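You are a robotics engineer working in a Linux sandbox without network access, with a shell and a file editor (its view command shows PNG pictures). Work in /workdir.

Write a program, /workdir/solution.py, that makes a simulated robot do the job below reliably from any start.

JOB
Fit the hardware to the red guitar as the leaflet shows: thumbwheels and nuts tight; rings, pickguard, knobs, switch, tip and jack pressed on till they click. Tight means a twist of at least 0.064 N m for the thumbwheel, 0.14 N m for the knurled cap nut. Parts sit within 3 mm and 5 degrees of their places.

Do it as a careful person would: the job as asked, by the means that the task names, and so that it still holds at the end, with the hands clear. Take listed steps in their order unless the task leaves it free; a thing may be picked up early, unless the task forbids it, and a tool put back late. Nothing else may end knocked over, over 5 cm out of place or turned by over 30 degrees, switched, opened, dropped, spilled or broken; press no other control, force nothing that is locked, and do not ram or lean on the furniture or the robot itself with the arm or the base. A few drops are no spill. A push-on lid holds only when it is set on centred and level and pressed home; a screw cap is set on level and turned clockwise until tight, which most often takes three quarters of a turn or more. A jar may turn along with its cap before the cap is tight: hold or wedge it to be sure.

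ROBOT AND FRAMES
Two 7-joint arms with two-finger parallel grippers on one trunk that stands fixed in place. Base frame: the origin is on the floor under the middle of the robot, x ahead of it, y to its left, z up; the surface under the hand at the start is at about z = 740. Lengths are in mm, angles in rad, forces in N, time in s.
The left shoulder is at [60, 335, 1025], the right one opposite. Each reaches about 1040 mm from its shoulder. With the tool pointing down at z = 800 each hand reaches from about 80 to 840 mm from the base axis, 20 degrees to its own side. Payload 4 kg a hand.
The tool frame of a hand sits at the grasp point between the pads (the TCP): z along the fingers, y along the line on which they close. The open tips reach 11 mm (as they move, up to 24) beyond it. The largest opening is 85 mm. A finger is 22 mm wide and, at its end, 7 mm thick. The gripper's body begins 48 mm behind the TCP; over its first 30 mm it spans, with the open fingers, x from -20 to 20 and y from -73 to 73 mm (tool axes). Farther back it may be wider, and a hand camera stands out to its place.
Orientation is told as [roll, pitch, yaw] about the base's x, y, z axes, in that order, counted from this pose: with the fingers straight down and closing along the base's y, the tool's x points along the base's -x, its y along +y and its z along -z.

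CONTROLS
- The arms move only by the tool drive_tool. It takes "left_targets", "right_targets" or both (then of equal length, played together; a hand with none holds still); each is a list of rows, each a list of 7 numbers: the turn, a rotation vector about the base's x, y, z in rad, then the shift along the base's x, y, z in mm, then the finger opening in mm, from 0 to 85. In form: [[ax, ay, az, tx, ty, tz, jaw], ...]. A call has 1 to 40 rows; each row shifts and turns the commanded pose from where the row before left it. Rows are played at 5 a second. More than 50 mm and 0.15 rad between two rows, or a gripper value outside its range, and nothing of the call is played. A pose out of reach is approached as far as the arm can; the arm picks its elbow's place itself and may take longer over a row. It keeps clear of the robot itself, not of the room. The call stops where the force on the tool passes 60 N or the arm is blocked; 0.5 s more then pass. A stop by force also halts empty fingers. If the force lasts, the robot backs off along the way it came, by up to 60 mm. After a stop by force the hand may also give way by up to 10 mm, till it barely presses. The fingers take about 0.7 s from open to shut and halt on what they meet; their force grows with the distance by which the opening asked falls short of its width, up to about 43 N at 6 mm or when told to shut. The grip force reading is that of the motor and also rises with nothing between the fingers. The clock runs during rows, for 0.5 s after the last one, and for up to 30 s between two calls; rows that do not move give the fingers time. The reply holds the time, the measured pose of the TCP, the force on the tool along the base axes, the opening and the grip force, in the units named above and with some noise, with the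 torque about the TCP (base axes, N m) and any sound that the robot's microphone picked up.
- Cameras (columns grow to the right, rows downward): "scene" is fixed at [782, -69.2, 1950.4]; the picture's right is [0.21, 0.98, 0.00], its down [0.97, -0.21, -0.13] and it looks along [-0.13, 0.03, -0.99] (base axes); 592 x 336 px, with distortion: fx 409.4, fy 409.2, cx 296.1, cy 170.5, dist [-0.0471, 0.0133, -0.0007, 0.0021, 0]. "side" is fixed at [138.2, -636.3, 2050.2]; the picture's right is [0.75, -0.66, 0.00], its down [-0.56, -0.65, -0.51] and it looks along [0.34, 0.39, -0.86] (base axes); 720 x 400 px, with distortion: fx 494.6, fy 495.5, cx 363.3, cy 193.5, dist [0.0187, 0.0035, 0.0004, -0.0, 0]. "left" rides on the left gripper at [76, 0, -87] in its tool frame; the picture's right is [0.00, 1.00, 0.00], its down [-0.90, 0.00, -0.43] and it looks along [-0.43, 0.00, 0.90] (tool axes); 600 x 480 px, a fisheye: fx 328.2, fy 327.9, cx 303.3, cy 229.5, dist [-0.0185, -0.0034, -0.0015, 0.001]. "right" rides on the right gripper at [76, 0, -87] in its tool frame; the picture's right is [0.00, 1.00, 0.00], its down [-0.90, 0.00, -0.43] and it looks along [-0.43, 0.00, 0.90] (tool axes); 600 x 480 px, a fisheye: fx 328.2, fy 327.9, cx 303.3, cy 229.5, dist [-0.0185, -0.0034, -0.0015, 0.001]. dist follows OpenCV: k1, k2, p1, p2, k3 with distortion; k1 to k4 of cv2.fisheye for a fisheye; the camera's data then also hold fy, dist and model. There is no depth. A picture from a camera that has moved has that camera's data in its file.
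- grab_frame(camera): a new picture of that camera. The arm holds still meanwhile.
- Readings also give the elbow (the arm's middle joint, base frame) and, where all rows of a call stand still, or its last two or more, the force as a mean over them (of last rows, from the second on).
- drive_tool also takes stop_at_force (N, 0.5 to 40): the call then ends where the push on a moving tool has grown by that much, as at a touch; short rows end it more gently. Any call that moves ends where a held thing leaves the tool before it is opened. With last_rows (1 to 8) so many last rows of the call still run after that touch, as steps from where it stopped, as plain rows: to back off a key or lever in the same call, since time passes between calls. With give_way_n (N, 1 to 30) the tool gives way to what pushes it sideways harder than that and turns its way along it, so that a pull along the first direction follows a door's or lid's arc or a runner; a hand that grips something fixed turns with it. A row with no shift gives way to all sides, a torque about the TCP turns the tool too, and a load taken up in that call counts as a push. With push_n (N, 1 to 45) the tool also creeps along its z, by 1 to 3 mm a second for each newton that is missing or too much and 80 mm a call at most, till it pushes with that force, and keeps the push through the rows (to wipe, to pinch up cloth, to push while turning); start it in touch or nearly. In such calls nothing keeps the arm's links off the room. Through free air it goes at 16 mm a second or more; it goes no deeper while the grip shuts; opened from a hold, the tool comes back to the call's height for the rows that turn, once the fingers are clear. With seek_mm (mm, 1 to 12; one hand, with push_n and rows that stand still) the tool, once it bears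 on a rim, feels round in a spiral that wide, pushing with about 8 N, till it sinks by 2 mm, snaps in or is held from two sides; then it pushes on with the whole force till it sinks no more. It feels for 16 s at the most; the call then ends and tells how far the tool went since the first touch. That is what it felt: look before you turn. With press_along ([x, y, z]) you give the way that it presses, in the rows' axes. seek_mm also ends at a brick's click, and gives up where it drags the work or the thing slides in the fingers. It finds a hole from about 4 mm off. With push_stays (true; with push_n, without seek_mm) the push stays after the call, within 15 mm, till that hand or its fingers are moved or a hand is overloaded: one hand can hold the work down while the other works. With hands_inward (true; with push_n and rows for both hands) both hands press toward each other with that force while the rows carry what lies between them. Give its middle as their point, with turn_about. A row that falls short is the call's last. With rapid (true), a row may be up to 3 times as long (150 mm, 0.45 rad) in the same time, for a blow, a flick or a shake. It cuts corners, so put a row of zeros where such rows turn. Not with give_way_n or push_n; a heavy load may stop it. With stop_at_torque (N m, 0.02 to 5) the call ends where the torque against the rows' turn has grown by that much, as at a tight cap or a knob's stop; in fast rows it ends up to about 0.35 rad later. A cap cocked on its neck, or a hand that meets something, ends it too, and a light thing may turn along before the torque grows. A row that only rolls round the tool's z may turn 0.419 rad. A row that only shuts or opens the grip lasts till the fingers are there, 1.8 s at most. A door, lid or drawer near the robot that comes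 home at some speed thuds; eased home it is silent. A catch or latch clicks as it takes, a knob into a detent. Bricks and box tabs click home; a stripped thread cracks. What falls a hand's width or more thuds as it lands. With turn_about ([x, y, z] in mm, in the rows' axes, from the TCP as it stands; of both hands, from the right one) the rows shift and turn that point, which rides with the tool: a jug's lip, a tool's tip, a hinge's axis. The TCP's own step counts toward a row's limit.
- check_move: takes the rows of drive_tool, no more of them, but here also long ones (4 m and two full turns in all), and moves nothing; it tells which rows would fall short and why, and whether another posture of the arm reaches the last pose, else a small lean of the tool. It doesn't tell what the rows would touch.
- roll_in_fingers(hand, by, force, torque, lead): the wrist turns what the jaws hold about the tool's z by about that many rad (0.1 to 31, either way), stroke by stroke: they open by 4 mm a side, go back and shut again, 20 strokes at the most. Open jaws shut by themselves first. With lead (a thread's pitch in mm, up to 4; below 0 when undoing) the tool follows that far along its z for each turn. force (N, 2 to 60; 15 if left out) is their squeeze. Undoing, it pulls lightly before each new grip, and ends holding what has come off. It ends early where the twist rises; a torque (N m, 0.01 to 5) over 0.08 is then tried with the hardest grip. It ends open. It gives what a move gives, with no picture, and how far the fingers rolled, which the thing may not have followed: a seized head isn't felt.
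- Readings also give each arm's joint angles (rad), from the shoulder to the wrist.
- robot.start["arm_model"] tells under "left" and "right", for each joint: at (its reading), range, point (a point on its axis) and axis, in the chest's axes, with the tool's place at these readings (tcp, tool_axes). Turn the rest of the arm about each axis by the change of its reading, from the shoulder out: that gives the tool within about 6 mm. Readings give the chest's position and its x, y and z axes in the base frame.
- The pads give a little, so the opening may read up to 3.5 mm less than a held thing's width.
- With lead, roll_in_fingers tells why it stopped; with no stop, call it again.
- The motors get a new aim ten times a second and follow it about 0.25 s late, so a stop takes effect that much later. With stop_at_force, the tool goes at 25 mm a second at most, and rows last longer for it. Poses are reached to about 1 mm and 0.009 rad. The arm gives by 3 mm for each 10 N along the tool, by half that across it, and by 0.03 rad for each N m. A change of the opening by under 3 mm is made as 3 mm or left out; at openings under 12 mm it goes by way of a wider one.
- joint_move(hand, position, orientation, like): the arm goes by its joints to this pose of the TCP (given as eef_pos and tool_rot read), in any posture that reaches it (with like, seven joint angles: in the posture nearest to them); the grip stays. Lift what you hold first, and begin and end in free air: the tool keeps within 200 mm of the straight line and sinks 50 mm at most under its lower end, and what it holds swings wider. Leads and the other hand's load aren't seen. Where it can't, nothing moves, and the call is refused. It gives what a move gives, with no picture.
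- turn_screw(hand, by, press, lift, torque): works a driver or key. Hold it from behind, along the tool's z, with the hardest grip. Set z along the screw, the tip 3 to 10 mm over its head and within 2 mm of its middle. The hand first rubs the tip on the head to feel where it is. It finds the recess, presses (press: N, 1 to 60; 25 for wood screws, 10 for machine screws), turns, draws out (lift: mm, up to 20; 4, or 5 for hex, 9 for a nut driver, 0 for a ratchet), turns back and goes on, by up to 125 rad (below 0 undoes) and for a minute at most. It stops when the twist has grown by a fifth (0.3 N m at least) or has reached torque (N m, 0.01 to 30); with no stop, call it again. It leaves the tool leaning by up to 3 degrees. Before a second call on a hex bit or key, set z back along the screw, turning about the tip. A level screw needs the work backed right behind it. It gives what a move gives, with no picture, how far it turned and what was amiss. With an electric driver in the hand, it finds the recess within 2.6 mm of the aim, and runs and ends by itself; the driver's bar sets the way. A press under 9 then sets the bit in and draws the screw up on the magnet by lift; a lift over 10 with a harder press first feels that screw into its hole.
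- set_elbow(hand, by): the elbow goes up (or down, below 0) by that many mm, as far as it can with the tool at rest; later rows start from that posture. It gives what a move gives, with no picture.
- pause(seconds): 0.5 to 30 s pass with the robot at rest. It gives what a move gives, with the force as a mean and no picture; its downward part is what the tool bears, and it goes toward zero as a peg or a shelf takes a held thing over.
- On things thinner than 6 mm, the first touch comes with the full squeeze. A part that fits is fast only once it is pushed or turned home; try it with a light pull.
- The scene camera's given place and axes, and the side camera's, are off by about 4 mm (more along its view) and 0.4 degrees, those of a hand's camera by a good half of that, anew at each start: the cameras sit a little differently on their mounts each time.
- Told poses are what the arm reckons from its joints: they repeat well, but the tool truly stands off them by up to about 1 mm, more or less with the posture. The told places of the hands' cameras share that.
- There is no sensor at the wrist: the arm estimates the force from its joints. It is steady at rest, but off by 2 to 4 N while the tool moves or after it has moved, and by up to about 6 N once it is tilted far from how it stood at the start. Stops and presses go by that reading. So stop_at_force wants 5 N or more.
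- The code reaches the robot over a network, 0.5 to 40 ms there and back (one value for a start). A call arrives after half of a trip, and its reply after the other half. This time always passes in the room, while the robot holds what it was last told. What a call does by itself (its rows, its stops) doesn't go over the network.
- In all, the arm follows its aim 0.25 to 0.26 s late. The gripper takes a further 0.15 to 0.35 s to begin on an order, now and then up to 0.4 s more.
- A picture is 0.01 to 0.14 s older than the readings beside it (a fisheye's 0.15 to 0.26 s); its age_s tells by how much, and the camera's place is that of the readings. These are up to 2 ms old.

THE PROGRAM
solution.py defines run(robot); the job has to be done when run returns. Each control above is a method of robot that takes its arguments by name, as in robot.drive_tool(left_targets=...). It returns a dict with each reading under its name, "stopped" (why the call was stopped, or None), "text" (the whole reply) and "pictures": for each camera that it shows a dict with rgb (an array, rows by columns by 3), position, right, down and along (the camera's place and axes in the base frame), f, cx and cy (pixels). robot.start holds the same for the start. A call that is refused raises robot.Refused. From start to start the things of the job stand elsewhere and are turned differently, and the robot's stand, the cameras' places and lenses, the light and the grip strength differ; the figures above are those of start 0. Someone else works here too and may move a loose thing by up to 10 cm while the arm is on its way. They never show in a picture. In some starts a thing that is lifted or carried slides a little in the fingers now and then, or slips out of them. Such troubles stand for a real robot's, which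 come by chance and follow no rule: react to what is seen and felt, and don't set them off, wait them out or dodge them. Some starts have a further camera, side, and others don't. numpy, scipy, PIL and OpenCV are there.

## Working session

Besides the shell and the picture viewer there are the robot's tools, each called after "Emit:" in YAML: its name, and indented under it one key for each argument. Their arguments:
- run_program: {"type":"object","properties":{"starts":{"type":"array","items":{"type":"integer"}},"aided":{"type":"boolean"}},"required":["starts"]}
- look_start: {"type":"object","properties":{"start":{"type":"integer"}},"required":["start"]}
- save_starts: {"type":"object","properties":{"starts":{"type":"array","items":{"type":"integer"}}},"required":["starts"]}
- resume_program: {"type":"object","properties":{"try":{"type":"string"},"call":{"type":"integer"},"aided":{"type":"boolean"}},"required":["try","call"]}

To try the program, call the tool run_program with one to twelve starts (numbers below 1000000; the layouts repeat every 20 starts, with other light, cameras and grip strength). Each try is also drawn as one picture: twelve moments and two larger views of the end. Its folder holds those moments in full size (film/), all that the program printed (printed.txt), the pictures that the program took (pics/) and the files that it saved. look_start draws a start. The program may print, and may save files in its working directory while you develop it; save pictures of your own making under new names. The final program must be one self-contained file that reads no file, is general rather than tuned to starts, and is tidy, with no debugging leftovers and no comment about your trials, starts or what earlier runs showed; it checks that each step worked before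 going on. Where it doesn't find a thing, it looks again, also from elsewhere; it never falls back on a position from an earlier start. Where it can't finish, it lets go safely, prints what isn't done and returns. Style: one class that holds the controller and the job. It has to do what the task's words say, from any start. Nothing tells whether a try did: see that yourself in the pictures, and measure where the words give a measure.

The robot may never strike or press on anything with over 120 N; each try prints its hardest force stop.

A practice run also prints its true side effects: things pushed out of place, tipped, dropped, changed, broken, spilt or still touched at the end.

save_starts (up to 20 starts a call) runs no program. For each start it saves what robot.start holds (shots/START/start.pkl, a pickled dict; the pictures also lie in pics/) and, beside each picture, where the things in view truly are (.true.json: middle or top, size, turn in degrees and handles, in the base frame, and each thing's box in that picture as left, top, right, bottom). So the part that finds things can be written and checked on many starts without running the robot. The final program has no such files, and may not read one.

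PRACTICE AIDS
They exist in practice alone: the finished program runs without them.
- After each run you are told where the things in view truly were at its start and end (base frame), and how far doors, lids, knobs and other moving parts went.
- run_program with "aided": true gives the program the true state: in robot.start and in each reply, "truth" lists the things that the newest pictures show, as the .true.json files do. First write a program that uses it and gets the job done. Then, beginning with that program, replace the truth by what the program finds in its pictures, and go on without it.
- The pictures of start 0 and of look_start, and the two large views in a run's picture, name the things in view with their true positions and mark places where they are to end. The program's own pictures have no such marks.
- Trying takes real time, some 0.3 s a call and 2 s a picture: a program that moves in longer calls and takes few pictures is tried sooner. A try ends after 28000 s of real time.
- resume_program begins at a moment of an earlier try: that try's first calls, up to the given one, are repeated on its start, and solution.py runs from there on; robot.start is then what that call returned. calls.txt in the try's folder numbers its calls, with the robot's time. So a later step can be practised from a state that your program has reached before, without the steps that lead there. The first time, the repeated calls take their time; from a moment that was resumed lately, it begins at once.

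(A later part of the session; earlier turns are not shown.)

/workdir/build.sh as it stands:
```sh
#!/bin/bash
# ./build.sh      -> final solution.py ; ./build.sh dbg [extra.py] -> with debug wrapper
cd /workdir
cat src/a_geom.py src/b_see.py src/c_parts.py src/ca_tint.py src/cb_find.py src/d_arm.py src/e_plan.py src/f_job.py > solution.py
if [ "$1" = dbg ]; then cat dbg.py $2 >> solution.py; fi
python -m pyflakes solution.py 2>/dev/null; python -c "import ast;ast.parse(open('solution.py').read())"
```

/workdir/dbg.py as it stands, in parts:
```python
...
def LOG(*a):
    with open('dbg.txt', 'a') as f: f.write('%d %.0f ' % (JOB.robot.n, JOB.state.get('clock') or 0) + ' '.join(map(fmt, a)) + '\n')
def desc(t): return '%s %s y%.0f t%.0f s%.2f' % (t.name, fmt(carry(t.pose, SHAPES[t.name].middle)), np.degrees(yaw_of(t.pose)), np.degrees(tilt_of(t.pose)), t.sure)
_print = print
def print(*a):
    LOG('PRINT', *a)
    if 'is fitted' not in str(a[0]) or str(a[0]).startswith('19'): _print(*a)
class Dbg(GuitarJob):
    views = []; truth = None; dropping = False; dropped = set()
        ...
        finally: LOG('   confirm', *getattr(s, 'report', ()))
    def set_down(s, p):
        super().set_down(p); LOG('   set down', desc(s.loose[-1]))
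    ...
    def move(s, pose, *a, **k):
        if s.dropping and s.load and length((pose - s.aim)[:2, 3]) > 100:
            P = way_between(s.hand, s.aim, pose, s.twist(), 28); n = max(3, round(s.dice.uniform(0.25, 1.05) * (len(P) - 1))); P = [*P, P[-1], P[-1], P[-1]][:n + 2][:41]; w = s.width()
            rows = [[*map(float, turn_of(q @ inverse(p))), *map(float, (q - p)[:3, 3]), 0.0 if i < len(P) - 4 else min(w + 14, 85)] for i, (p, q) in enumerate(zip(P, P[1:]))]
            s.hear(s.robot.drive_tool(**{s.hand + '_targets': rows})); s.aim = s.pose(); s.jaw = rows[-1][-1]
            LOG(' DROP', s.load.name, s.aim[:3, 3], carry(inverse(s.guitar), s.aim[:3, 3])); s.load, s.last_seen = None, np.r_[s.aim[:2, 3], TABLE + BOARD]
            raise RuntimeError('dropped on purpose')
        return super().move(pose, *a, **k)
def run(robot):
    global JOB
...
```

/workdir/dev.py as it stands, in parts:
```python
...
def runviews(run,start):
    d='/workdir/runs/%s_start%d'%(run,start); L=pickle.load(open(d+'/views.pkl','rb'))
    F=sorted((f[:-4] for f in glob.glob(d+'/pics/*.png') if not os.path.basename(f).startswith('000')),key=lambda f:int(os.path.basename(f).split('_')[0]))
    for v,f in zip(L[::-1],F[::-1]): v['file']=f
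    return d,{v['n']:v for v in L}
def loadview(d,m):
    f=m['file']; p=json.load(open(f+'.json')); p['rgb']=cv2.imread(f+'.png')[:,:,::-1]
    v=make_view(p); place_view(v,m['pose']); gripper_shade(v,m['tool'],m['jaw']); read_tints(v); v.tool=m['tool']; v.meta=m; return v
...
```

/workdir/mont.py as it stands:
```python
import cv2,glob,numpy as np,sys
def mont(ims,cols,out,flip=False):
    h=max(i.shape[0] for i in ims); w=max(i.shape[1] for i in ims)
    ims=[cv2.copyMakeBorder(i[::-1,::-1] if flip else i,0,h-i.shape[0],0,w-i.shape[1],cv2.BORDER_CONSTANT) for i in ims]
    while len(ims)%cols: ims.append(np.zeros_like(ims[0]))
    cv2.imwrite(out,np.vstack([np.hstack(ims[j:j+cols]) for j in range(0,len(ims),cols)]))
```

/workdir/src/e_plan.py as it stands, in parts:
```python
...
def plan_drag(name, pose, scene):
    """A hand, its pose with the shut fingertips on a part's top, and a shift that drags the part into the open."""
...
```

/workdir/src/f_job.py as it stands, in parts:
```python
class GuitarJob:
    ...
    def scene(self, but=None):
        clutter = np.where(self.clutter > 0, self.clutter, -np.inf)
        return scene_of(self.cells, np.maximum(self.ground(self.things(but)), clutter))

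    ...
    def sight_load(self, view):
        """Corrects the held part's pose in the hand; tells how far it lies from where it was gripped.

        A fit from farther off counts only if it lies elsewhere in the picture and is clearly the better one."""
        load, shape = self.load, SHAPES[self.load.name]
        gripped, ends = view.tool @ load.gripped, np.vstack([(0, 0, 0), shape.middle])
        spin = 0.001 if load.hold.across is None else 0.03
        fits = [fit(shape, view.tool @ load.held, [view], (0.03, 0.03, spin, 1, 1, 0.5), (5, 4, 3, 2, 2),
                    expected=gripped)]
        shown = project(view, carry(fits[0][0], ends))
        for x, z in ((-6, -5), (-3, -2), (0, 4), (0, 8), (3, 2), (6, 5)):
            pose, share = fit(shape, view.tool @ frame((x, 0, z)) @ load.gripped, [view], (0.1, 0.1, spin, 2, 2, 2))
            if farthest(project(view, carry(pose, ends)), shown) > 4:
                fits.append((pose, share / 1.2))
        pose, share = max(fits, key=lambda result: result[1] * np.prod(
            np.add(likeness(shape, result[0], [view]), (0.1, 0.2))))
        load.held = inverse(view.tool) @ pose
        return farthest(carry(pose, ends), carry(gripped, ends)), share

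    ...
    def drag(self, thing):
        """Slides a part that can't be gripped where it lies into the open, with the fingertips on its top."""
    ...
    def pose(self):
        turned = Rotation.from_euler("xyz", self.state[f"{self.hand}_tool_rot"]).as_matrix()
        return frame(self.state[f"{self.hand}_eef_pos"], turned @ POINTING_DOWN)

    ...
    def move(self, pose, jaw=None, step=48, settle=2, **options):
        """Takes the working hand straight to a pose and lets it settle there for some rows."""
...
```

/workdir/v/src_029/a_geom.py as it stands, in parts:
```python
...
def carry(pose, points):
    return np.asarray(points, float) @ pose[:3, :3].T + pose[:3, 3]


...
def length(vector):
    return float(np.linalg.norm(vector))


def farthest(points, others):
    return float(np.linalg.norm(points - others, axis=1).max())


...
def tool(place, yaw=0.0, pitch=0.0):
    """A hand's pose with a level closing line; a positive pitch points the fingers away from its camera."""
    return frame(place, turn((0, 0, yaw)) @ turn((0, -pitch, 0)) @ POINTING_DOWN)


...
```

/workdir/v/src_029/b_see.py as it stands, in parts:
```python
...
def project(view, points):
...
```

```bash
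cd /workdir && python - <<'E'
import re
p='src/f_job.py'; s=open(p).read()
s=s.replace("""            if farthest(project(view, carry(pose, ends)), shown) > 4:
""","""            if farthest(project(view, carry(pose, ends)), shown) > 4 and share > 1.05 * fits[0][1]:
""")
open(p,'w').write(s)
p='dbg.py'; s=open(p).read()
s=s.replace("""    if 'is fitted' not in str(a[0]) or str(a[0]).startswith('19'): _print(*a)
""","""    if str(a[0]).startswith(('19 of', 'Not done', 'The hand')): _print(str(a[0])[:110])
""")
s=s.replace("""    def set_down(s, p):""","""    def drag(s, t):
        p = plan_drag(t.name, t.pose, s.scene(t)); LOG(' DRAG', desc(t), p and (p[0], p[1][:3, 3], p[1][:3, 2], p[2])); super().drag(t)
    def set_down(s, p):""")
s=s.replace("""        return super().move(pose, *a, **k)
""","""        r = super().move(pose, *a, **k)
        if k.get('stop_at_force') == 9 and length(s.pose()[:3, 3] - pose[:3, 3]) > 2.5 or 'push_n' in k and length(pose - s.aim) > 9: LOG('   short', s.pose()[:3, 3] - pose[:3, 3], s.state[s.hand + '_contact_force'], str(s.state['stopped'])[:60], s.state[s.hand + '_joint angles'])
        return r
""")
open(p,'w').write(s)
E
grep -n "STEP" runs/029_start113/dbg.txt | tail -5; awk '$1>=440 && $1<=640' runs/029_start113/dbg.txt | cut -c1-200 | head -60; ls runs/029_start113/state*
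```

```text
189:485 1354 == STEP 7 covered pickup cpu 46.34
257:720 1860 == STEP 8 slim pickup cpu 76.16
269:746 1898 == STEP 9 twin-coil pickup cpu 77.31
281:771 1941 == STEP 10 pickup ring cpu 78.52
296:799 1986 == STEP 11 pickup ring cpu 79.67
442 1087    width 20.70 held [0.2 0.0 31.3]
444 1088    stopped stopped in row 3 (right hand): the held thing left the tool; the commanded pose is now the measured one
444 1090 PRINT The cap nut: it slipped out of the fingers
451 1106  search cap nut 3
451 1106    truth [([402.0, -179.0, 747.0], 0)]
451 1106    new cap nut [402.1 -179.2 746.8] y0 t1 s0.24
457 1117  inspect cap nut [402.1 -179.2 746.8] y0 t1 s0.24 -> cap nut [402.0 -179.1 747.0] y-0 t0 s0.21 [4.6 6.6 7.1 -10.0 3.2] ['cap n t91 y129 0.09']
457 1117  pick right pitch 0.00 cost 0.55 open 34.80 to seat q3 -0.41
464 1128    width 20.70 held [0.0 0.0 31.9]
469 1133    load slid 0.38 0.60 [-0.2 0.3 0.1] [0.1 -0.3 -0.0]
469 1133    guitar 0.54 [-0.3 -0.3 -0.5]
471 1134    load slid 0.31 0.58 [-0.1 0.3 0.1] [0.1 -0.3 -0.0]
471 1134    guitar 0.53 [0.1 0.3 0.1]
474 1138    push 6  [116.1 -40.6 17.9] [-0.4, 0.1, 7.6]
476 1139    rolled 16.58 6 by 25.00 [115.9 -40.6 48.9] [0.1, 2.0, 3.3]
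478 1204    rolled 15.71 6 by 25.00 [115.9 -41.1 45.6] [-0.3, -1.5, 1.3]
480 1276    stopped the twist at the wrist rose to the torque asked for
480 1276    rolled 9.56 6 by 10.80 [116.3 -41.7 43.6] [0.1, 1.4, 1.9]
482 1339    stopped the twist at the wrist rose to the torque asked for
482 1339    rolled 0.04 2 by 6.00 [116.2 -40.8 43.7] [0.1, -1.6, 2.6]
485 1354    guitar 0.60 [-0.2 -0.0 0.3]
485 1354    confirm 0.55 [0.4 0.4 -0.3] 0.00
485 1354 PRINT 6 of 19: the cap nut is fitted
485 1354 == STEP 7 covered pickup cpu 46.34
490 1365  inspect covered pickup [408.7 488.9 762.8] y4 t0 s0.51 -> covered pickup [409.5 488.3 763.1] y4 t0 s0.32 [4.0 7.4 7.8 7.4 4.9] ['cover t179 y178 0.16']
490 1365  pick left pitch 0.00 cost 0.03 open 51.60 to seat q3 0.73
495 1376    width 38.10 held [-0.0 0.0 43.4]
498 1381  DROP covered pickup [440.2 246.7 842.4] [-195.0 -19.5 58.7]
498 1381 PRINT The covered pickup: dropped on purpose
505 1395    joint_move [-1.3 0.2 -0.7 1.8 0.1 1.2 2.2]
507 1401  search covered pickup 3
507 1401    truth [([389.0, 269.0, 764.0], 94)]
507 1401    new covered pickup [388.8 268.4 763.2] y-154 t93 s0.18
513 1412  inspect covered pickup [388.8 268.4 763.2] y-154 t93 s0.18 -> covered pickup [388.5 269.0 762.8] y-155 t90 s0.16 [5.1 6.6 6.0 -10.0 3.5] ['cover t87 y39 0.12']
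513 1412  pick right pitch 37.50 cost 3.79 open 85 to [277.6 201.4 740.0] q3 -1.05
520 1434 PRINT The covered pickup: the fingers met something on their way to it
523 1439    joint_move [-1.3 0.2 -0.7 1.8 0.1 1.2 2.2]
529 1452  inspect covered pickup [388.5 269.0 762.8] y-155 t90 s0.16 -> covered pickup [388.8 268.8 762.9] y-155 t90 s0.17 [5.3 6.6 6.1 -10.0 1.3] ['cover t88 y40 0.13']
529 1452  pick right pitch 45.00 cost 4.11 open 85 to [277.6 201.4 740.0] q3 -0.66
531 1458    joint_move [-1.3 0.2 -0.7 1.8 0.1 1.2 2.2]
537 1473 PRINT The covered pickup: the fingers met something on their way to it
545 1489  inspect covered pickup [388.8 268.8 762.9] y-155 t90 s0.17 -> covered pickup [388.4 268.7 762.9] y-155 t90 s0.16 [5.0 6.7 6.0 -10.0 0.0] ['cover t89 y39 0.12']
545 1489  pick right pitch -45.00 cost 4.17 open 85 to [277.6 201.4 740.0] q3 -0.67
547 1495    joint_move [-1.3 0.2 -0.7 1.8 0.1 1.2 2.2]
553 1513 PRINT The covered pickup: the fingers met something on their way to it
556 1519    joint_move [-1.3 0.2 -0.7 1.8 0.2 1.1 2.2]
562 1534  inspect covered pickup [388.4 268.7 762.9] y-155 t90 s0.16 -> covered pickup [388.5 268.9 762.9] y-155 t90 s0.16 [5.0 6.7 6.1 -10.0 0.0] ['cover t87 y40 0.12']
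562 1534  pick right pitch 37.50 cost 4.27 open 85 to [277.6 201.4 740.0] q3 -0.69
564 1540    joint_move [-1.3 0.2 -0.7 1.8 0.2 1.2 2.2]
570 1554 PRINT The covered pickup: the fingers met something on their way to it
578 1571  inspect covered pickup [388.5 268.9 762.9] y-155 t90 s0.16 -> covered pickup [388.6 268.9 762.9] y-155 t90 s0.18 [5.4 6.7 6.3 -10.0 2.8] ['cover t87 y40 0.13']
578 1571  pick right pitch 37.50 cost 4.42 open 85 to [277.6 201.4 740.0] q3 -0.59
580 1577    joint_move [-1.3 0.2 -0.7 1.8 0.2 1.2 2.2]
586 1592 PRINT The covered pickup: the fingers met something on their way to it
594 1609  inspect covered pickup [388.6 268.9 762.9] y-155 t90 s0.18 -> covered pickup [388.5 268.7 762.9] y-155 t90 s0.17 [5.3 6.7 5.9 -10.0 1.1] ['cover t87 y40 0.13']
594 1609  pick right pitch 45.00 cost 4.71 open 85 to [277.6 201.4 740.0] q3 -0.42
596 1615    joint_move [-1.2 0.2 -0.7 1.8 0.1 1.1 2.2]
602 1630 PRINT The covered pickup: the fingers met something on their way to it
605 1636    joint_move [-1.3 0.2 -0.7 1.8 0.1 1.2 2.2]
611 1648  inspect covered pickup [388.5 268.7 762.9] y-155 t90 s0.17 -> covered pickup [388.5 268.8 763.0] y-155 t90 s0.16 [5.1 6.6 6.0 -10.0 0.2] ['cover t87 y40 0.12']
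runs/029_start113/state1156.pkl
runs/029_start113/state299.pkl
runs/029_start113/state326.pkl
runs/029_start113/state371.pkl
runs/029_start113/state404.pkl
runs/029_start113/state41.pkl
runs/029_start113/state485.pkl
runs/029_start113/state720.pkl
runs/029_start113/state746.pkl
runs/029_start113/state771.pkl
runs/029_start113/state799.pkl
runs/029_start113/state94.pkl
```

```bash
cd /workdir && sed -n 514,522p runs/029_start113/calls.txt | cut -c1-260; awk '$1>=640 && $1<=720' runs/029_start113/dbg.txt | cut -c1-160 | grep -v joint_move | tail -22; cat > w1.py <<'E'
from dev import *
d,V=runviews('029',113)
ims=[]
for n in sorted(V):
    if 508<=n<=519:
        v=loadview(d,V[n]); print(n,V[n]['hand'],v.tool[:3,3].round(),v.tool[:3,2].round(2)); ims.append(v.image[:,:,::-1].astype(np.uint8))
cv2.imwrite('v/a.png',np.hstack(ims))
E
python w1.py
```

```text
514 1418.2 s drive_tool
515 1426.3 s drive_tool
516 1428.1 s drive_tool
517 1428.1 s grab_frame
518 1429.3 s drive_tool
519 1431.8 s drive_tool
520 1433.5 s drive_tool
521 1434.3 s drive_tool
522 1438.8 s drive_tool
644 1725  pick right pitch 30.00 cost 4.17 open 85.00 to [697.6 -198.6 740.0] q3 -0.55
652 1745 PRINT The covered pickup: the fingers met something on their way to it
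662 1760  inspect covered pickup [388.6 268.6 763.6] y-155 t94 s0.18 -> covered pickup [389.3 269.0 763.8] y-154 t94 s0.12 [4.0 6.3 6.3 -10.0 0.0] ['cover t85 y
662 1760  pick right pitch 37.50 cost 4.33 open 85 to [277.6 201.4 740.0] q3 -0.59
670 1777 PRINT The covered pickup: the fingers met something on their way to it
679 1791  inspect covered pickup [389.3 269.0 763.8] y-154 t94 s0.12 -> covered pickup [388.7 268.9 762.5] y39 t90 s0.17 [5.6 6.5 6.1 -10.0 11.6] ['cover t93 y-
679 1791  pick left pitch -45.00 cost 4.34 open 84.52 to [517.6 461.4 748.0] q3 -0.82
686 1801    width 75.90 held [7.4 0.5 20.4]
691 1812    load slid 0.57 0.62 [0.0 0.2 -0.5] [0.3 1.3 0.7]
694 1817    set down covered pickup [517.9 460.0 763.1] y-106 t0 s1.00
700 1829  inspect covered pickup [517.9 460.0 763.1] y-106 t0 s1.00 -> covered pickup [516.5 458.6 763.1] y70 t0 s0.21 [4.9 7.3 7.8 0.0 5.3] ['cover t179 y119 0
700 1829  pick left pitch 0.00 cost 0.00 open 51.60 to seat q3 0.33
705 1840    width 38.10 held [0.5 -0.0 44.0]
710 1846    load slid 0.55 0.26 [0.0 -0.1 0.3] [0.5 1.9 -0.7]
710 1846    guitar 0.62 [-0.8 -0.8 0.2]
712 1848    load slid 0.53 0.27 [0.0 0.0 0.2] [0.2 1.8 -0.6]
712 1848    guitar 0.60 [-0.7 0.1 -0.1]
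715 1854    push 6  [-89.3 0.7 -17.0] [1.2, -0.4, 3.7]
720 1860    guitar 0.60 [0.3 -0.3 0.2]
720 1860    confirm 0.26 [-0.5 -0.4 -0.6] 0.00
720 1860 PRINT 7 of 19: the covered pickup is fitted
720 1860 == STEP 8 slim pickup cpu 76.16
510 left [396. 273. 818.] [-0. -0. -1.]
513 left [367. 257. 840.] [-0.22 -0.12 -0.97]
517 right [384. 268. 813.] [ 0.56  0.24 -0.79]
```

View /workdir/v/a.png

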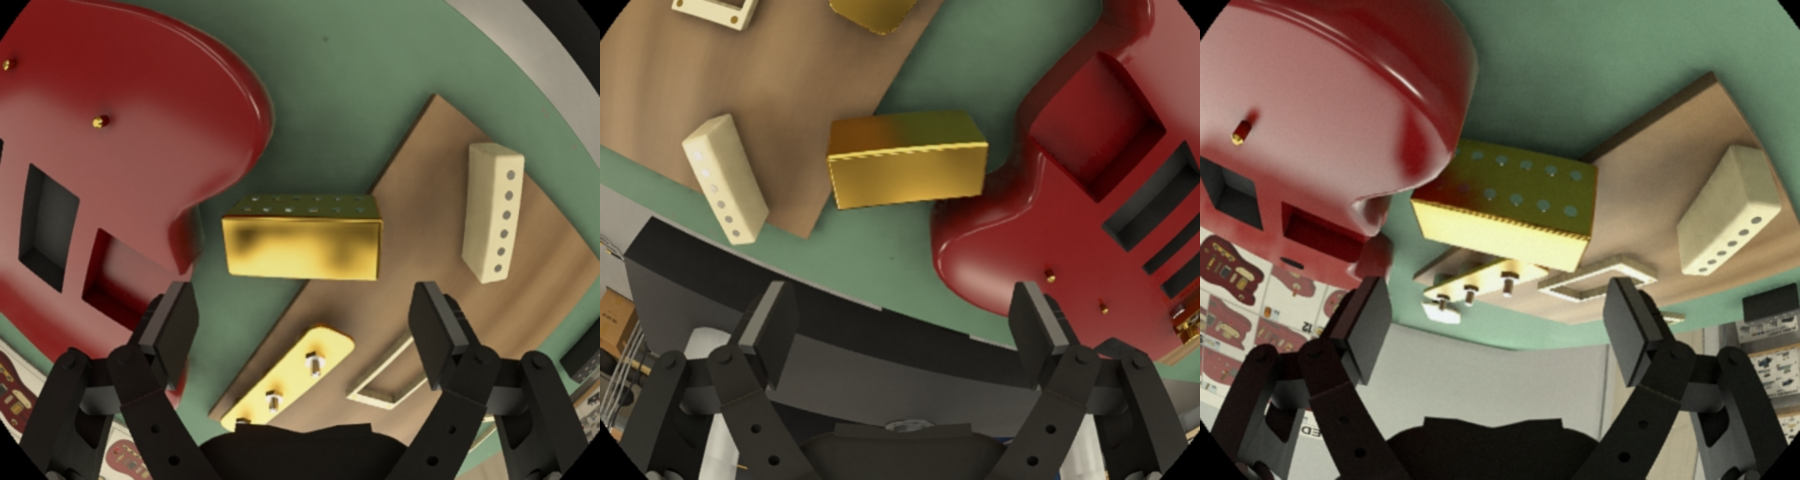

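```bash
cd /workdir
./build.sh dbg && tail -3 solution.py
```

```text
    except SystemExit: _print('CAP')
    except Exception: LOG(traceback.format_exc()); _print(traceback.format_exc()[-600:])
    finally: JOB.snap(); LOG('END cpu', time.process_time())
```

Emit:
run_program:
  starts: [200,201,202,203,204,205,206,207,208,209,210,211]

```text
start 200: the program ran to its end; ended at 1895 s after 849 calls; force stops 0; side effects: none; picture: runs/030_start200/film.png
truly, at the start (base frame, mm): painted guitar middle [676.0, -52.0, 773.0], turned -89.0 degrees; covered pickup middle [501.0, 391.0, 763.0], turned 115.0 degrees; twin-coil pickup middle [653.0, 370.0, 763.0], turned -128.0 degrees; slim pickup middle [534.0, 260.0, 763.0], turned -54.0 degrees; control plate middle [711.0, 218.0, 764.0], turned 0.0 degrees; saddle bridge middle [556.0, -325.0, 755.0], turned -90.0 degrees; tailpiece bar middle [875.0, -352.0, 748.0], turned -148.0 degrees; pickup ring middle [693.0, 498.0, 744.0], turned -87.0 degrees; pickup ring middle [654.0, 292.0, 752.0], turned -90.0 degrees; control knob middle [639.0, -385.0, 756.0], turned -90.0 degrees; control knob middle [743.0, -406.0, 756.0], turned -174.0 degrees; control knob middle [522.0, -551.0, 748.0], turned 158.0 degrees; pickguard middle [813.0, 311.0, 752.0], turned -166.0 degrees; thumbwheel middle [558.0, -366.0, 752.0], turned 158.0 degrees; knurled cap nut middle [803.0, -448.0, 755.0], turned -134.0 degrees; thumbwheel middle [580.0, -430.0, 752.0], turned -153.0 degrees
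truly, at the end (base frame, mm): painted guitar middle [676.0, -53.0, 773.0], turned -89.0 degrees; covered pickup middle [675.0, 33.0, 781.0], turned 91.0 degrees; twin-coil pickup middle [677.0, -77.0, 781.0], turned -89.0 degrees; slim pickup middle [676.0, -22.0, 781.0], turned -89.0 degrees; control plate middle [568.0, -146.0, 787.0], turned -89.0 degrees; saddle bridge middle [678.0, -126.0, 799.0], turned -89.0 degrees; tailpiece bar middle [679.0, -172.0, 792.0], turned -89.0 degrees; pickup ring middle [674.0, 33.0, 788.0], turned -88.0 degrees; pickup ring middle [677.0, -77.0, 788.0], turned -89.0 degrees; control knob middle [568.0, -146.0, 801.0], turned -78.0 degrees; control knob middle [569.0, -196.0, 801.0], turned -127.0 degrees; control knob middle [567.0, -96.0, 801.0], turned -151.0 degrees; pickguard middle [589.0, 15.0, 790.0], turned -89.0 degrees; thumbwheel middle [641.0, -127.0, 788.0], turned 177.0 degrees; knurled cap nut middle [720.0, -171.0, 803.0], turned -106.0 degrees; thumbwheel middle [715.0, -126.0, 788.0], turned -112.0 degrees
19 of 19: the switch tip is fitted

start 201: the program ran to its end; ended at 1883 s after 819 calls; force stops 0; side effects: none; picture: runs/030_start201/film.png
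truly, at the start (base frame, mm): painted guitar middle [465.0, -98.0, 773.0], turned -88.0 degrees; covered pickup middle [302.0, 419.0, 755.0], turned -27.0 degrees; twin-coil pickup middle [288.0, 241.0, 762.0], turned -75.0 degrees; slim pickup middle [266.0, 155.0, 755.0], turned 11.0 degrees; control plate middle [511.0, 168.0, 764.0], turned 0.0 degrees; saddle bridge middle [419.0, -366.0, 755.0], turned -102.0 degrees; tailpiece bar middle [333.0, -466.0, 756.0], turned -76.0 degrees; pickup ring middle [481.0, 333.0, 752.0], turned -52.0 degrees; pickup ring middle [454.0, 242.0, 752.0], turned -90.0 degrees; control knob middle [439.0, -435.0, 756.0], turned -90.0 degrees; control knob middle [633.0, -410.0, 748.0], turned -154.0 degrees; control knob middle [635.0, -469.0, 748.0], turned 144.0 degrees; pickguard middle [612.0, 367.0, 749.0], turned -105.0 degrees; thumbwheel middle [346.0, -417.0, 752.0], turned -132.0 degrees; knurled cap nut middle [342.0, -594.0, 747.0], turned 61.0 degrees; thumbwheel middle [474.0, -601.0, 744.0], turned 104.0 degrees
truly, at the end (base frame, mm): painted guitar middle [464.0, -99.0, 773.0], turned -88.0 degrees; covered pickup middle [461.0, -12.0, 781.0], turned -88.0 degrees; twin-coil pickup middle [465.0, -122.0, 781.0], turned -88.0 degrees; slim pickup middle [463.0, -67.0, 781.0], turned -88.0 degrees; control plate middle [356.0, -194.0, 787.0], turned -88.0 degrees; saddle bridge middle [466.0, -173.0, 799.0], turned -88.0 degrees; tailpiece bar middle [469.0, -219.0, 792.0], turned -88.0 degrees; pickup ring middle [465.0, -122.0, 788.0], turned -88.0 degrees; pickup ring middle [461.0, -12.0, 788.0], turned -88.0 degrees; control knob middle [358.0, -244.0, 801.0], turned -94.0 degrees; control knob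 middle [354.0, -144.0, 801.0], turned -130.0 degrees; control knob middle [356.0, -194.0, 801.0], turned -129.0 degrees; pickguard middle [377.0, -32.0, 790.0], turned -88.0 degrees; thumbwheel middle [504.0, -171.0, 788.0], turned -136.0 degrees; knurled cap nut middle [428.0, -220.0, 803.0], turned 126.0 degrees; thumbwheel middle [430.0, -174.0, 788.0], turned -146.0 degrees
19 of 19: the switch tip is fitted

start 202: the program ran to its end; ended at 1748 s after 728 calls; force stops 0; side effects: none; picture: runs/030_start202/film.png
truly, at the start (base frame, mm): painted guitar middle [594.0, 41.0, 773.0], turned -87.0 degrees; covered pickup middle [459.0, 530.0, 760.0], turned 160.0 degrees; twin-coil pickup middle [466.0, 406.0, 763.0], turned -144.0 degrees; slim pickup middle [662.0, 308.0, 763.0], turned 152.0 degrees; control plate middle [865.0, 399.0, 757.0], turned -105.0 degrees; saddle bridge middle [470.0, -357.0, 755.0], turned -88.0 degrees; tailpiece bar middle [828.0, -273.0, 748.0], turned 106.0 degrees; pickup ring middle [576.0, 507.0, 752.0], turned -15.0 degrees; pickup ring middle [604.0, 392.0, 752.0], turned -90.0 degrees; control knob middle [589.0, -285.0, 756.0], turned -90.0 degrees; control knob middle [543.0, -275.0, 756.0], turned 104.0 degrees; control knob middle [686.0, -414.0, 748.0], turned 177.0 degrees; pickguard middle [713.0, 435.0, 754.0], turned -90.0 degrees; thumbwheel middle [659.0, -283.0, 752.0], turned 122.0 degrees; knurled cap nut middle [514.0, -422.0, 747.0], turned -49.0 degrees; thumbwheel middle [539.0, -313.0, 752.0], turned -9.0 degrees
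truly, at the end (base frame, mm): painted guitar middle [593.0, 41.0, 773.0], turned -88.0 degrees; covered pickup middle [590.0, 127.0, 781.0], turned 93.0 degrees; twin-coil pickup middle [595.0, 17.0, 781.0], turned -87.0 degrees; slim pickup middle [592.0, 72.0, 781.0], turned 92.0 degrees; control plate middle [487.0, -56.0, 787.0], turned -87.0 degrees; saddle bridge middle [597.0, -32.0, 799.0], turned -87.0 degrees; tailpiece bar middle [599.0, -78.0, 792.0], turned 93.0 degrees; pickup ring middle [590.0, 127.0, 788.0], turned -87.0 degrees; pickup ring middle [594.0, 17.0, 788.0], turned -87.0 degrees; control knob middle [489.0, -106.0, 801.0], turned -55.0 degrees; control knob middle [487.0, -56.0, 801.0], turned 138.0 degrees; control knob middle [484.0, -6.0, 801.0], turned -142.0 degrees; pickguard middle [505.0, 107.0, 790.0], turned -87.0 degrees; thumbwheel middle [560.0, -34.0, 788.0], turned 142.0 degrees; knurled cap nut middle [640.0, -77.0, 803.0], turned -66.0 degrees; thumbwheel middle [634.0, -31.0, 788.0], turned 123.0 degrees
19 of 19: the switch tip is fitted

start 203: the program ran to its end; ended at 1964 s after 883 calls; force stops 0; side effects: none; picture: runs/030_start203/film.png
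truly, at the start (base frame, mm): painted guitar middle [635.0, 40.0, 773.0], turned -87.0 degrees; covered pickup middle [741.0, 525.0, 759.0], turned -81.0 degrees; twin-coil pickup middle [551.0, 410.0, 763.0], turned -11.0 degrees; slim pickup middle [507.0, 552.0, 755.0], turned 54.0 degrees; control plate middle [650.0, 313.0, 764.0], turned -178.0 degrees; saddle bridge middle [651.0, -423.0, 747.0], turned 89.0 degrees; tailpiece bar middle [711.0, -225.0, 756.0], turned -90.0 degrees; pickup ring middle [609.0, 534.0, 749.0], turned 143.0 degrees; pickup ring middle [637.0, 384.0, 752.0], turned -87.0 degrees; control knob middle [639.0, -285.0, 756.0], turned -90.0 degrees; control knob middle [553.0, -344.0, 756.0], turned -88.0 degrees; control knob middle [524.0, -302.0, 756.0], turned 178.0 degrees; pickguard middle [807.0, 384.0, 750.0], turned -169.0 degrees; thumbwheel middle [557.0, -438.0, 744.0], turned 20.0 degrees; knurled cap nut middle [771.0, -317.0, 755.0], turned 38.0 degrees; thumbwheel middle [512.0, -264.0, 752.0], turned -25.0 degrees
truly, at the end (base frame, mm): painted guitar middle [635.0, 39.0, 773.0], turned -87.0 degrees; covered pickup middle [631.0, 125.0, 781.0], turned -87.0 degrees; twin-coil pickup middle [637.0, 15.0, 781.0], turned 94.0 degrees; slim pickup middle [634.0, 70.0, 781.0], turned 93.0 degrees; control plate middle [530.0, -59.0, 787.0], turned -86.0 degrees; saddle bridge middle [640.0, -34.0, 799.0], turned 93.0 degrees; tailpiece bar middle [643.0, -80.0, 792.0], turned -87.0 degrees; pickup ring middle [630.0, 125.0, 788.0], turned 93.0 degrees; pickup ring middle [637.0, 16.0, 788.0], turned -86.0 degrees; control knob middle [527.0, -9.0, 801.0], turned -78.0 degrees; control knob middle [533.0, -109.0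, 801.0], turned -64.0 degrees; control knob middle [530.0, -59.0, 801.0], turned -161.0 degrees; pickguard middle [546.0, 104.0, 790.0], turned -87.0 degrees; thumbwheel middle [677.0, -32.0, 788.0], turned 32.0 degrees; knurled cap nut middle [683.0, -78.0, 803.0], turned 85.0 degrees; thumbwheel middle [603.0, -37.0, 788.0], turned -11.0 degrees
19 of 19: the switch tip is fitted

start 204: the program ran to its end; ended at 1914 s after 832 calls; force stops 0; side effects: none; picture: runs/030_start204/film.png
truly, at the start (base frame, mm): painted guitar middle [625.0, -2.0, 773.0], turned -90.0 degrees; covered pickup middle [459.0, 478.0, 759.0], turned -84.0 degrees; twin-coil pickup middle [563.0, 487.0, 759.0], turned 167.0 degrees; slim pickup middle [440.0, 366.0, 763.0], turned -35.0 degrees; control plate middle [640.0, 262.0, 764.0], turned -1.0 degrees; saddle bridge middle [535.0, -278.0, 755.0], turned 127.0 degrees; tailpiece bar middle [488.0, -444.0, 748.0], turned 84.0 degrees; pickup ring middle [871.0, 365.0, 744.0], turned -41.0 degrees; pickup ring middle [585.0, 338.0, 752.0], turned -91.0 degrees; control knob middle [589.0, -335.0, 756.0], turned -90.0 degrees; control knob middle [784.0, -357.0, 748.0], turned -167.0 degrees; control knob middle [534.0, -520.0, 748.0], turned -160.0 degrees; pickguard middle [670.0, 452.0, 752.0], turned -108.0 degrees; thumbwheel middle [477.0, -335.0, 752.0], turned -90.0 degrees; knurled cap nut middle [608.0, -450.0, 747.0], turned -81.0 degrees; thumbwheel middle [586.0, -375.0, 752.0], turned 67.0 degrees
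truly, at the end (base frame, mm): painted guitar middle [625.0, -3.0, 773.0], turned -90.0 degrees; covered pickup middle [626.0, 83.0, 781.0], turned -90.0 degrees; twin-coil pickup middle [625.0, -28.0, 781.0], turned 90.0 degrees; slim pickup middle [626.0, 28.0, 781.0], turned 90.0 degrees; control plate middle [513.0, -94.0, 787.0], turned -90.0 degrees; saddle bridge middle [624.0, -77.0, 799.0], turned 90.0 degrees; tailpiece bar middle [624.0, -123.0, 792.0], turned 90.0 degrees; pickup ring middle [625.0, -27.0, 788.0], turned -90.0 degrees; pickup ring middle [626.0, 83.0, 788.0], turned -90.0 degrees; control knob middle [513.0, -144.0, 801.0], turned -77.0 degrees; control knob middle [513.0, -44.0, 801.0], turned -64.0 degrees; control knob middle [513.0, -94.0, 801.0], turned -114.0 degrees; pickguard middle [541.0, 67.0, 790.0], turned -90.0 degrees; thumbwheel middle [588.0, -77.0, 788.0], turned -49.0 degrees; knurled cap nut middle [583.0, -123.0, 803.0], turned -139.0 degrees; thumbwheel middle [662.0, -77.0, 788.0], turned 51.0 degrees
19 of 19: the switch tip is fitted

start 205: the program ran to its end; ended at 1910 s after 802 calls; force stops 0; side effects: none; picture: runs/030_start205/film.png
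truly, at the start (base frame, mm): painted guitar middle [585.0, 47.0, 773.0], turned -89.0 degrees; covered pickup middle [640.0, 307.0, 763.0], turned -120.0 degrees; twin-coil pickup middle [537.0, 308.0, 763.0], turned -114.0 degrees; slim pickup middle [506.0, 458.0, 763.0], turned -92.0 degrees; control plate middle [629.0, 590.0, 757.0], turned -176.0 degrees; saddle bridge middle [534.0, -225.0, 755.0], turned -94.0 degrees; tailpiece bar middle [675.0, -246.0, 756.0], turned 34.0 degrees; pickup ring middle [844.0, 404.0, 744.0], turned -59.0 degrees; pickup ring middle [604.0, 392.0, 752.0], turned -90.0 degrees; control knob middle [589.0, -285.0, 756.0], turned -90.0 degrees; control knob middle [663.0, -444.0, 748.0], turned 167.0 degrees; control knob middle [507.0, -415.0, 748.0], turned -103.0 degrees; pickguard middle [713.0, 435.0, 754.0], turned -90.0 degrees; thumbwheel middle [743.0, -224.0, 752.0], turned 158.0 degrees; knurled cap nut middle [640.0, -348.0, 755.0], turned -98.0 degrees; thumbwheel middle [468.0, -409.0, 744.0], turned 76.0 degrees
truly, at the end (base frame, mm): painted guitar middle [585.0, 46.0, 773.0], turned -89.0 degrees; covered pickup middle [584.0, 132.0, 781.0], turned -90.0 degrees; twin-coil pickup middle [585.0, 22.0, 781.0], turned -89.0 degrees; slim pickup middle [584.0, 77.0, 781.0], turned -89.0 degrees; control plate middle [475.0, -47.0, 787.0], turned -89.0 degrees; saddle bridge middle [586.0, -28.0, 799.0], turned -89.0 degrees; tailpiece bar middle [585.0, -74.0, 792.0], turned 90.0 degrees; pickup ring middle [585.0, 22.0, 788.0], turned -89.0 degrees; pickup ring middle [584.0, 132.0, 788.0], turned -89.0 degrees; control knob middle [476.0, -97.0, 801.0], turned -57.0 degrees; control knob middle [475.0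, -47.0, 801.0], turned -135.0 degrees; control knob middle [474.0, 3.0, 801.0], turned -73.0 degrees; pickguard middle [499.0, 115.0, 790.0], turned -89.0 degrees; thumbwheel middle [548.0, -28.0, 788.0], turned -123.0 degrees; knurled cap nut middle [545.0, -74.0, 803.0], turned -95.0 degrees; thumbwheel middle [622.0, -27.0, 788.0], turned 135.0 degrees
19 of 19: the switch tip is fitted

start 206: the program ran to its end; ended at 1826 s after 767 calls; force stops 0; side effects: none; picture: runs/030_start206/film.png
truly, at the start (base frame, mm): painted guitar middle [623.0, -47.0, 773.0], turned -89.0 degrees; covered pickup middle [671.0, 488.0, 755.0], turned -149.0 degrees; twin-coil pickup middle [486.0, 487.0, 755.0], turned -172.0 degrees; slim pickup middle [493.0, 293.0, 763.0], turned 172.0 degrees; control plate middle [710.0, 225.0, 764.0], turned -179.0 degrees; saddle bridge middle [475.0, -478.0, 754.0], turned 1.0 degrees; tailpiece bar middle [661.0, -325.0, 756.0], turned -90.0 degrees; pickup ring middle [851.0, 246.0, 744.0], turned 21.0 degrees; pickup ring middle [606.0, 287.0, 752.0], turned -88.0 degrees; control knob middle [589.0, -385.0, 756.0], turned -90.0 degrees; control knob middle [522.0, -403.0, 756.0], turned -155.0 degrees; control knob middle [543.0, -588.0, 748.0], turned 148.0 degrees; pickguard middle [714.0, 333.0, 754.0], turned -88.0 degrees; thumbwheel middle [687.0, -381.0, 752.0], turned 75.0 degrees; knurled cap nut middle [748.0, -374.0, 755.0], turned -115.0 degrees; thumbwheel middle [552.0, -360.0, 752.0], turned 9.0 degrees
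truly, at the end (base frame, mm): painted guitar middle [624.0, -47.0, 773.0], turned -88.0 degrees; covered pickup middle [622.0, 39.0, 781.0], turned -88.0 degrees; twin-coil pickup middle [625.0, -70.0, 781.0], turned -89.0 degrees; slim pickup middle [623.0, -16.0, 781.0], turned -88.0 degrees; control plate middle [515.0, -142.0, 787.0], turned -88.0 degrees; saddle bridge middle [626.0, -121.0, 799.0], turned -89.0 degrees; tailpiece bar middle [627.0, -166.0, 792.0], turned -89.0 degrees; pickup ring middle [624.0, -71.0, 788.0], turned 91.0 degrees; pickup ring middle [621.0, 39.0, 788.0], turned -88.0 degrees; control knob middle [517.0, -192.0, 801.0], turned -70.0 degrees; control knob middle [515.0, -142.0, 801.0], turned -141.0 degrees; control knob middle [514.0, -92.0, 801.0], turned -149.0 degrees; pickguard middle [537.0, 21.0, 790.0], turned -89.0 degrees; thumbwheel middle [588.0, -122.0, 788.0], turned 128.0 degrees; knurled cap nut middle [586.0, -168.0, 803.0], turned -83.0 degrees; thumbwheel middle [662.0, -120.0, 788.0], turned 83.0 degrees
19 of 19: the switch tip is fitted

start 207: the program ran to its end; ended at 2205 s after 1012 calls; force stops 0; side effects: none; picture: runs/030_start207/film.png
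truly, at the start (base frame, mm): painted guitar middle [644.0, 96.0, 773.0], turned -89.0 degrees; covered pickup middle [498.0, 568.0, 760.0], turned -122.0 degrees; twin-coil pickup middle [543.0, 470.0, 763.0], turned -9.0 degrees; slim pickup middle [533.0, 380.0, 763.0], turned -69.0 degrees; control plate middle [685.0, 365.0, 764.0], turned -166.0 degrees; saddle bridge middle [809.0, -218.0, 754.0], turned 87.0 degrees; tailpiece bar middle [773.0, -163.0, 756.0], turned -64.0 degrees; pickup ring middle [630.0, 639.0, 744.0], turned 15.0 degrees; pickup ring middle [661.0, 436.0, 752.0], turned -86.0 degrees; control knob middle [639.0, -235.0, 756.0], turned -90.0 degrees; control knob middle [832.0, -262.0, 748.0], turned -98.0 degrees; control knob middle [636.0, -323.0, 756.0], turned 153.0 degrees; pickguard middle [870.0, 427.0, 746.0], turned 121.0 degrees; thumbwheel middle [538.0, -245.0, 752.0], turned 65.0 degrees; knurled cap nut middle [559.0, -339.0, 750.0], turned -3.0 degrees; thumbwheel middle [660.0, -390.0, 744.0], turned 13.0 degrees
truly, at the end (base frame, mm): painted guitar middle [639.0, 90.0, 773.0], turned -91.0 degrees; covered pickup middle [640.0, 177.0, 781.0], turned -91.0 degrees; twin-coil pickup middle [639.0, 67.0, 781.0], turned 89.0 degrees; slim pickup middle [639.0, 121.0, 781.0], turned -91.0 degrees; control plate middle [527.0, 1.0, 787.0], turned -91.0 degrees; saddle bridge middle [637.0, 17.0, 799.0], turned 89.0 degrees; tailpiece bar middle [636.0, -29.0, 792.0], turned -91.0 degrees; pickup ring middle [640.0, 177.0, 788.0], turned 89.0 degrees; pickup ring middle [638.0, 67.0, 788.0], turned -91.0 degrees; control knob middle [528.0, 51.0, 801.0], turned -31.0 degrees; control knob middle [527.0, 1.0,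 801.0], turned -4.0 degrees; control knob middle [526.0, -49.0, 801.0], turned 177.0 degrees; pickguard middle [555.0, 162.0, 790.0], turned -91.0 degrees; thumbwheel middle [600.0, 17.0, 788.0], turned 120.0 degrees; knurled cap nut middle [595.0, -29.0, 803.0], turned -139.0 degrees; thumbwheel middle [674.0, 16.0, 788.0], turned 16.0 degrees
19 of 19: the switch tip is fitted

start 208: the program ran to its end; ended at 1642 s after 664 calls; force stops 0; side effects: none; picture: runs/030_start208/film.png
truly, at the start (base frame, mm): painted guitar middle [440.0, 115.0, 773.0], turned -90.0 degrees; covered pickup middle [298.0, 520.0, 763.0], turned 135.0 degrees; twin-coil pickup middle [482.0, 631.0, 755.0], turned -165.0 degrees; slim pickup middle [347.0, 421.0, 763.0], turned -48.0 degrees; control plate middle [718.0, 407.0, 757.0], turned 97.0 degrees; saddle bridge middle [313.0, -319.0, 755.0], turned -175.0 degrees; tailpiece bar middle [486.0, -180.0, 756.0], turned -5.0 degrees; pickup ring middle [549.0, 413.0, 752.0], turned -10.0 degrees; pickup ring middle [454.0, 442.0, 752.0], turned -90.0 degrees; control knob middle [439.0, -235.0, 756.0], turned -90.0 degrees; control knob middle [314.0, -184.0, 756.0], turned -45.0 degrees; control knob middle [540.0, -218.0, 756.0], turned -172.0 degrees; pickguard middle [655.0, 575.0, 746.0], turned 148.0 degrees; thumbwheel middle [531.0, -370.0, 744.0], turned 158.0 degrees; knurled cap nut middle [630.0, -266.0, 747.0], turned 157.0 degrees; thumbwheel middle [362.0, -232.0, 752.0], turned -50.0 degrees
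truly, at the end (base frame, mm): painted guitar middle [440.0, 115.0, 773.0], turned -90.0 degrees; covered pickup middle [439.0, 201.0, 781.0], turned 90.0 degrees; twin-coil pickup middle [441.0, 90.0, 781.0], turned -89.0 degrees; slim pickup middle [440.0, 146.0, 781.0], turned -89.0 degrees; control plate middle [330.0, 22.0, 787.0], turned -90.0 degrees; saddle bridge middle [441.0, 41.0, 799.0], turned -90.0 degrees; tailpiece bar middle [441.0, -5.0, 792.0], turned -90.0 degrees; pickup ring middle [440.0, 91.0, 788.0], turned 90.0 degrees; pickup ring middle [439.0, 201.0, 788.0], turned -90.0 degrees; control knob middle [330.0, -28.0, 801.0], turned -31.0 degrees; control knob middle [330.0, 72.0, 801.0], turned -78.0 degrees; control knob middle [330.0, 22.0, 801.0], turned -119.0 degrees; pickguard middle [355.0, 184.0, 790.0], turned -90.0 degrees; thumbwheel middle [478.0, 41.0, 788.0], turned -152.0 degrees; knurled cap nut middle [482.0, -5.0, 803.0], turned 172.0 degrees; thumbwheel middle [404.0, 41.0, 788.0], turned -45.0 degrees
19 of 19: the switch tip is fitted

start 209: the program ran to its end; ended at 1944 s after 855 calls; force stops 0; side effects: none; picture: runs/030_start209/film.png
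truly, at the start (base frame, mm): painted guitar middle [515.0, 45.0, 773.0], turned -91.0 degrees; covered pickup middle [323.0, 378.0, 755.0], turned -170.0 degrees; twin-coil pickup middle [611.0, 453.0, 763.0], turned 16.0 degrees; slim pickup middle [321.0, 510.0, 755.0], turned -6.0 degrees; control plate middle [549.0, 553.0, 757.0], turned -8.0 degrees; saddle bridge middle [399.0, -223.0, 755.0], turned -90.0 degrees; tailpiece bar middle [554.0, -224.0, 756.0], turned -90.0 degrees; pickup ring middle [399.0, 614.0, 744.0], turned -143.0 degrees; pickup ring middle [518.0, 385.0, 752.0], turned -88.0 degrees; control knob middle [482.0, -284.0, 756.0], turned -90.0 degrees; control knob middle [539.0, -308.0, 756.0], turned 80.0 degrees; control knob middle [361.0, -436.0, 748.0], turned -15.0 degrees; pickguard middle [798.0, 353.0, 746.0], turned -117.0 degrees; thumbwheel middle [357.0, -313.0, 752.0], turned 26.0 degrees; knurled cap nut middle [558.0, -265.0, 755.0], turned 76.0 degrees; thumbwheel middle [374.0, -383.0, 748.0], turned -179.0 degrees
truly, at the end (base frame, mm): painted guitar middle [514.0, 44.0, 773.0], turned -91.0 degrees; covered pickup middle [516.0, 131.0, 781.0], turned 89.0 degrees; twin-coil pickup middle [513.0, 20.0, 781.0], turned 89.0 degrees; slim pickup middle [515.0, 76.0, 781.0], turned 89.0 degrees; control plate middle [402.0, -47.0, 787.0], turned -91.0 degrees; saddle bridge middle [512.0, -30.0, 799.0], turned -91.0 degrees; tailpiece bar middle [512.0, -76.0, 792.0], turned -91.0 degrees; pickup ring middle [515.0, 130.0, 788.0], turned -91.0 degrees; pickup ring middle [514.0, 20.0, 788.0], turned -91.0 degrees; control knob middle [402.0, -47.0, 801.0], turned -53.0 degrees; control knob middle [401.0,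 -97.0, 801.0], turned 136.0 degrees; control knob middle [403.0, 3.0, 801.0], turned 11.0 degrees; pickguard middle [430.0, 115.0, 790.0], turned -91.0 degrees; thumbwheel middle [550.0, -30.0, 788.0], turned 16.0 degrees; knurled cap nut middle [471.0, -75.0, 803.0], turned 77.0 degrees; thumbwheel middle [476.0, -29.0, 788.0], turned -174.0 degrees
19 of 19: the switch tip is fitted

start 210: the program ran to its end; ended at 1724 s after 728 calls; force stops 0; side effects: none; picture: runs/030_start210/film.png
truly, at the start (base frame, mm): painted guitar middle [606.0, 100.0, 773.0], turned -90.0 degrees; covered pickup middle [686.0, 618.0, 755.0], turned 59.0 degrees; twin-coil pickup middle [503.0, 641.0, 755.0], turned 86.0 degrees; slim pickup middle [477.0, 313.0, 749.0], turned 158.0 degrees; control plate middle [661.0, 368.0, 764.0], turned 0.0 degrees; saddle bridge middle [506.0, -175.0, 755.0], turned -90.0 degrees; tailpiece bar middle [615.0, -170.0, 756.0], turned 123.0 degrees; pickup ring middle [498.0, 478.0, 752.0], turned -44.0 degrees; pickup ring middle [604.0, 442.0, 752.0], turned -90.0 degrees; control knob middle [589.0, -235.0, 756.0], turned -90.0 degrees; control knob middle [716.0, -226.0, 756.0], turned -109.0 degrees; control knob middle [522.0, -351.0, 748.0], turned 178.0 degrees; pickguard middle [775.0, 461.0, 750.0], turned 140.0 degrees; thumbwheel middle [597.0, -279.0, 752.0], turned 170.0 degrees; knurled cap nut middle [729.0, -176.0, 755.0], turned -10.0 degrees; thumbwheel middle [550.0, -266.0, 752.0], turned 54.0 degrees
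truly, at the end (base frame, mm): painted guitar middle [606.0, 100.0, 773.0], turned -90.0 degrees; covered pickup middle [606.0, 186.0, 781.0], turned 90.0 degrees; twin-coil pickup middle [606.0, 76.0, 781.0], turned 90.0 degrees; slim pickup middle [606.0, 131.0, 781.0], turned 90.0 degrees; control plate middle [495.0, 9.0, 787.0], turned -90.0 degrees; saddle bridge middle [607.0, 27.0, 799.0], turned -90.0 degrees; tailpiece bar middle [606.0, -19.0, 792.0], turned 90.0 degrees; pickup ring middle [606.0, 186.0, 788.0], turned -90.0 degrees; pickup ring middle [606.0, 76.0, 788.0], turned -90.0 degrees; control knob middle [495.0, 9.0, 801.0], turned -41.0 degrees; control knob middle [495.0, -41.0, 801.0], turned -59.0 degrees; control knob middle [494.0, 59.0, 801.0], turned 156.0 degrees; pickguard middle [521.0, 170.0, 790.0], turned -90.0 degrees; thumbwheel middle [643.0, 26.0, 788.0], turned 150.0 degrees; knurled cap nut middle [565.0, -20.0, 803.0], turned 31.0 degrees; thumbwheel middle [569.0, 26.0, 788.0], turned 96.0 degrees
19 of 19: the switch tip is fitted

start 211: the program ran to its end; ended at 1809 s after 783 calls; force stops 0; side effects: none; picture: runs/030_start211/film.png
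truly, at the start (base frame, mm): painted guitar middle [508.0, 45.0, 773.0], turned -89.0 degrees; covered pickup middle [386.0, 399.0, 763.0], turned -112.0 degrees; twin-coil pickup middle [433.0, 566.0, 755.0], turned -24.0 degrees; slim pickup middle [413.0, 317.0, 763.0], turned 8.0 degrees; control plate middle [552.0, 314.0, 764.0], turned 175.0 degrees; saddle bridge middle [447.0, -264.0, 755.0], turned 5.0 degrees; tailpiece bar middle [567.0, -213.0, 756.0], turned 115.0 degrees; pickup ring middle [600.0, 526.0, 750.0], turned -37.0 degrees; pickup ring middle [504.0, 392.0, 752.0], turned -90.0 degrees; control knob middle [486.0, -277.0, 756.0], turned -90.0 degrees; control knob middle [468.0, -348.0, 756.0], turned -127.0 degrees; control knob middle [407.0, -308.0, 756.0], turned 97.0 degrees; pickguard middle [775.0, 375.0, 746.0], turned -24.0 degrees; thumbwheel middle [385.0, -270.0, 752.0], turned 5.0 degrees; knurled cap nut middle [592.0, -320.0, 755.0], turned -137.0 degrees; thumbwheel middle [649.0, -316.0, 752.0], turned -79.0 degrees
truly, at the end (base frame, mm): painted guitar middle [507.0, 44.0, 773.0], turned -89.0 degrees; covered pickup middle [507.0, 130.0, 781.0], turned -90.0 degrees; twin-coil pickup middle [508.0, 20.0, 781.0], turned -89.0 degrees; slim pickup middle [508.0, 76.0, 781.0], turned 90.0 degrees; control plate middle [397.0, -48.0, 787.0], turned -90.0 degrees; saddle bridge middle [508.0, -29.0, 799.0], turned -89.0 degrees; tailpiece bar middle [508.0, -75.0, 792.0], turned 91.0 degrees; pickup ring middle [506.0, 131.0, 788.0], turned -90.0 degrees; pickup ring middle [507.0, 21.0, 788.0], turned -89.0 degrees; control knob middle [397.0, -48.0, 801.0], turned -38.0 degrees; control knob middle [397.0, 2.0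, 801.0], turned -93.0 degrees; control knob middle [398.0, -98.0, 801.0], turned 93.0 degrees; pickguard middle [421.0, 114.0, 790.0], turned -90.0 degrees; thumbwheel middle [471.0, -29.0, 788.0], turned -6.0 degrees; knurled cap nut middle [467.0, -75.0, 803.0], turned -5.0 degrees; thumbwheel middle [545.0, -29.0, 788.0], turned -61.0 degrees
19 of 19: the switch tip is fitted
```

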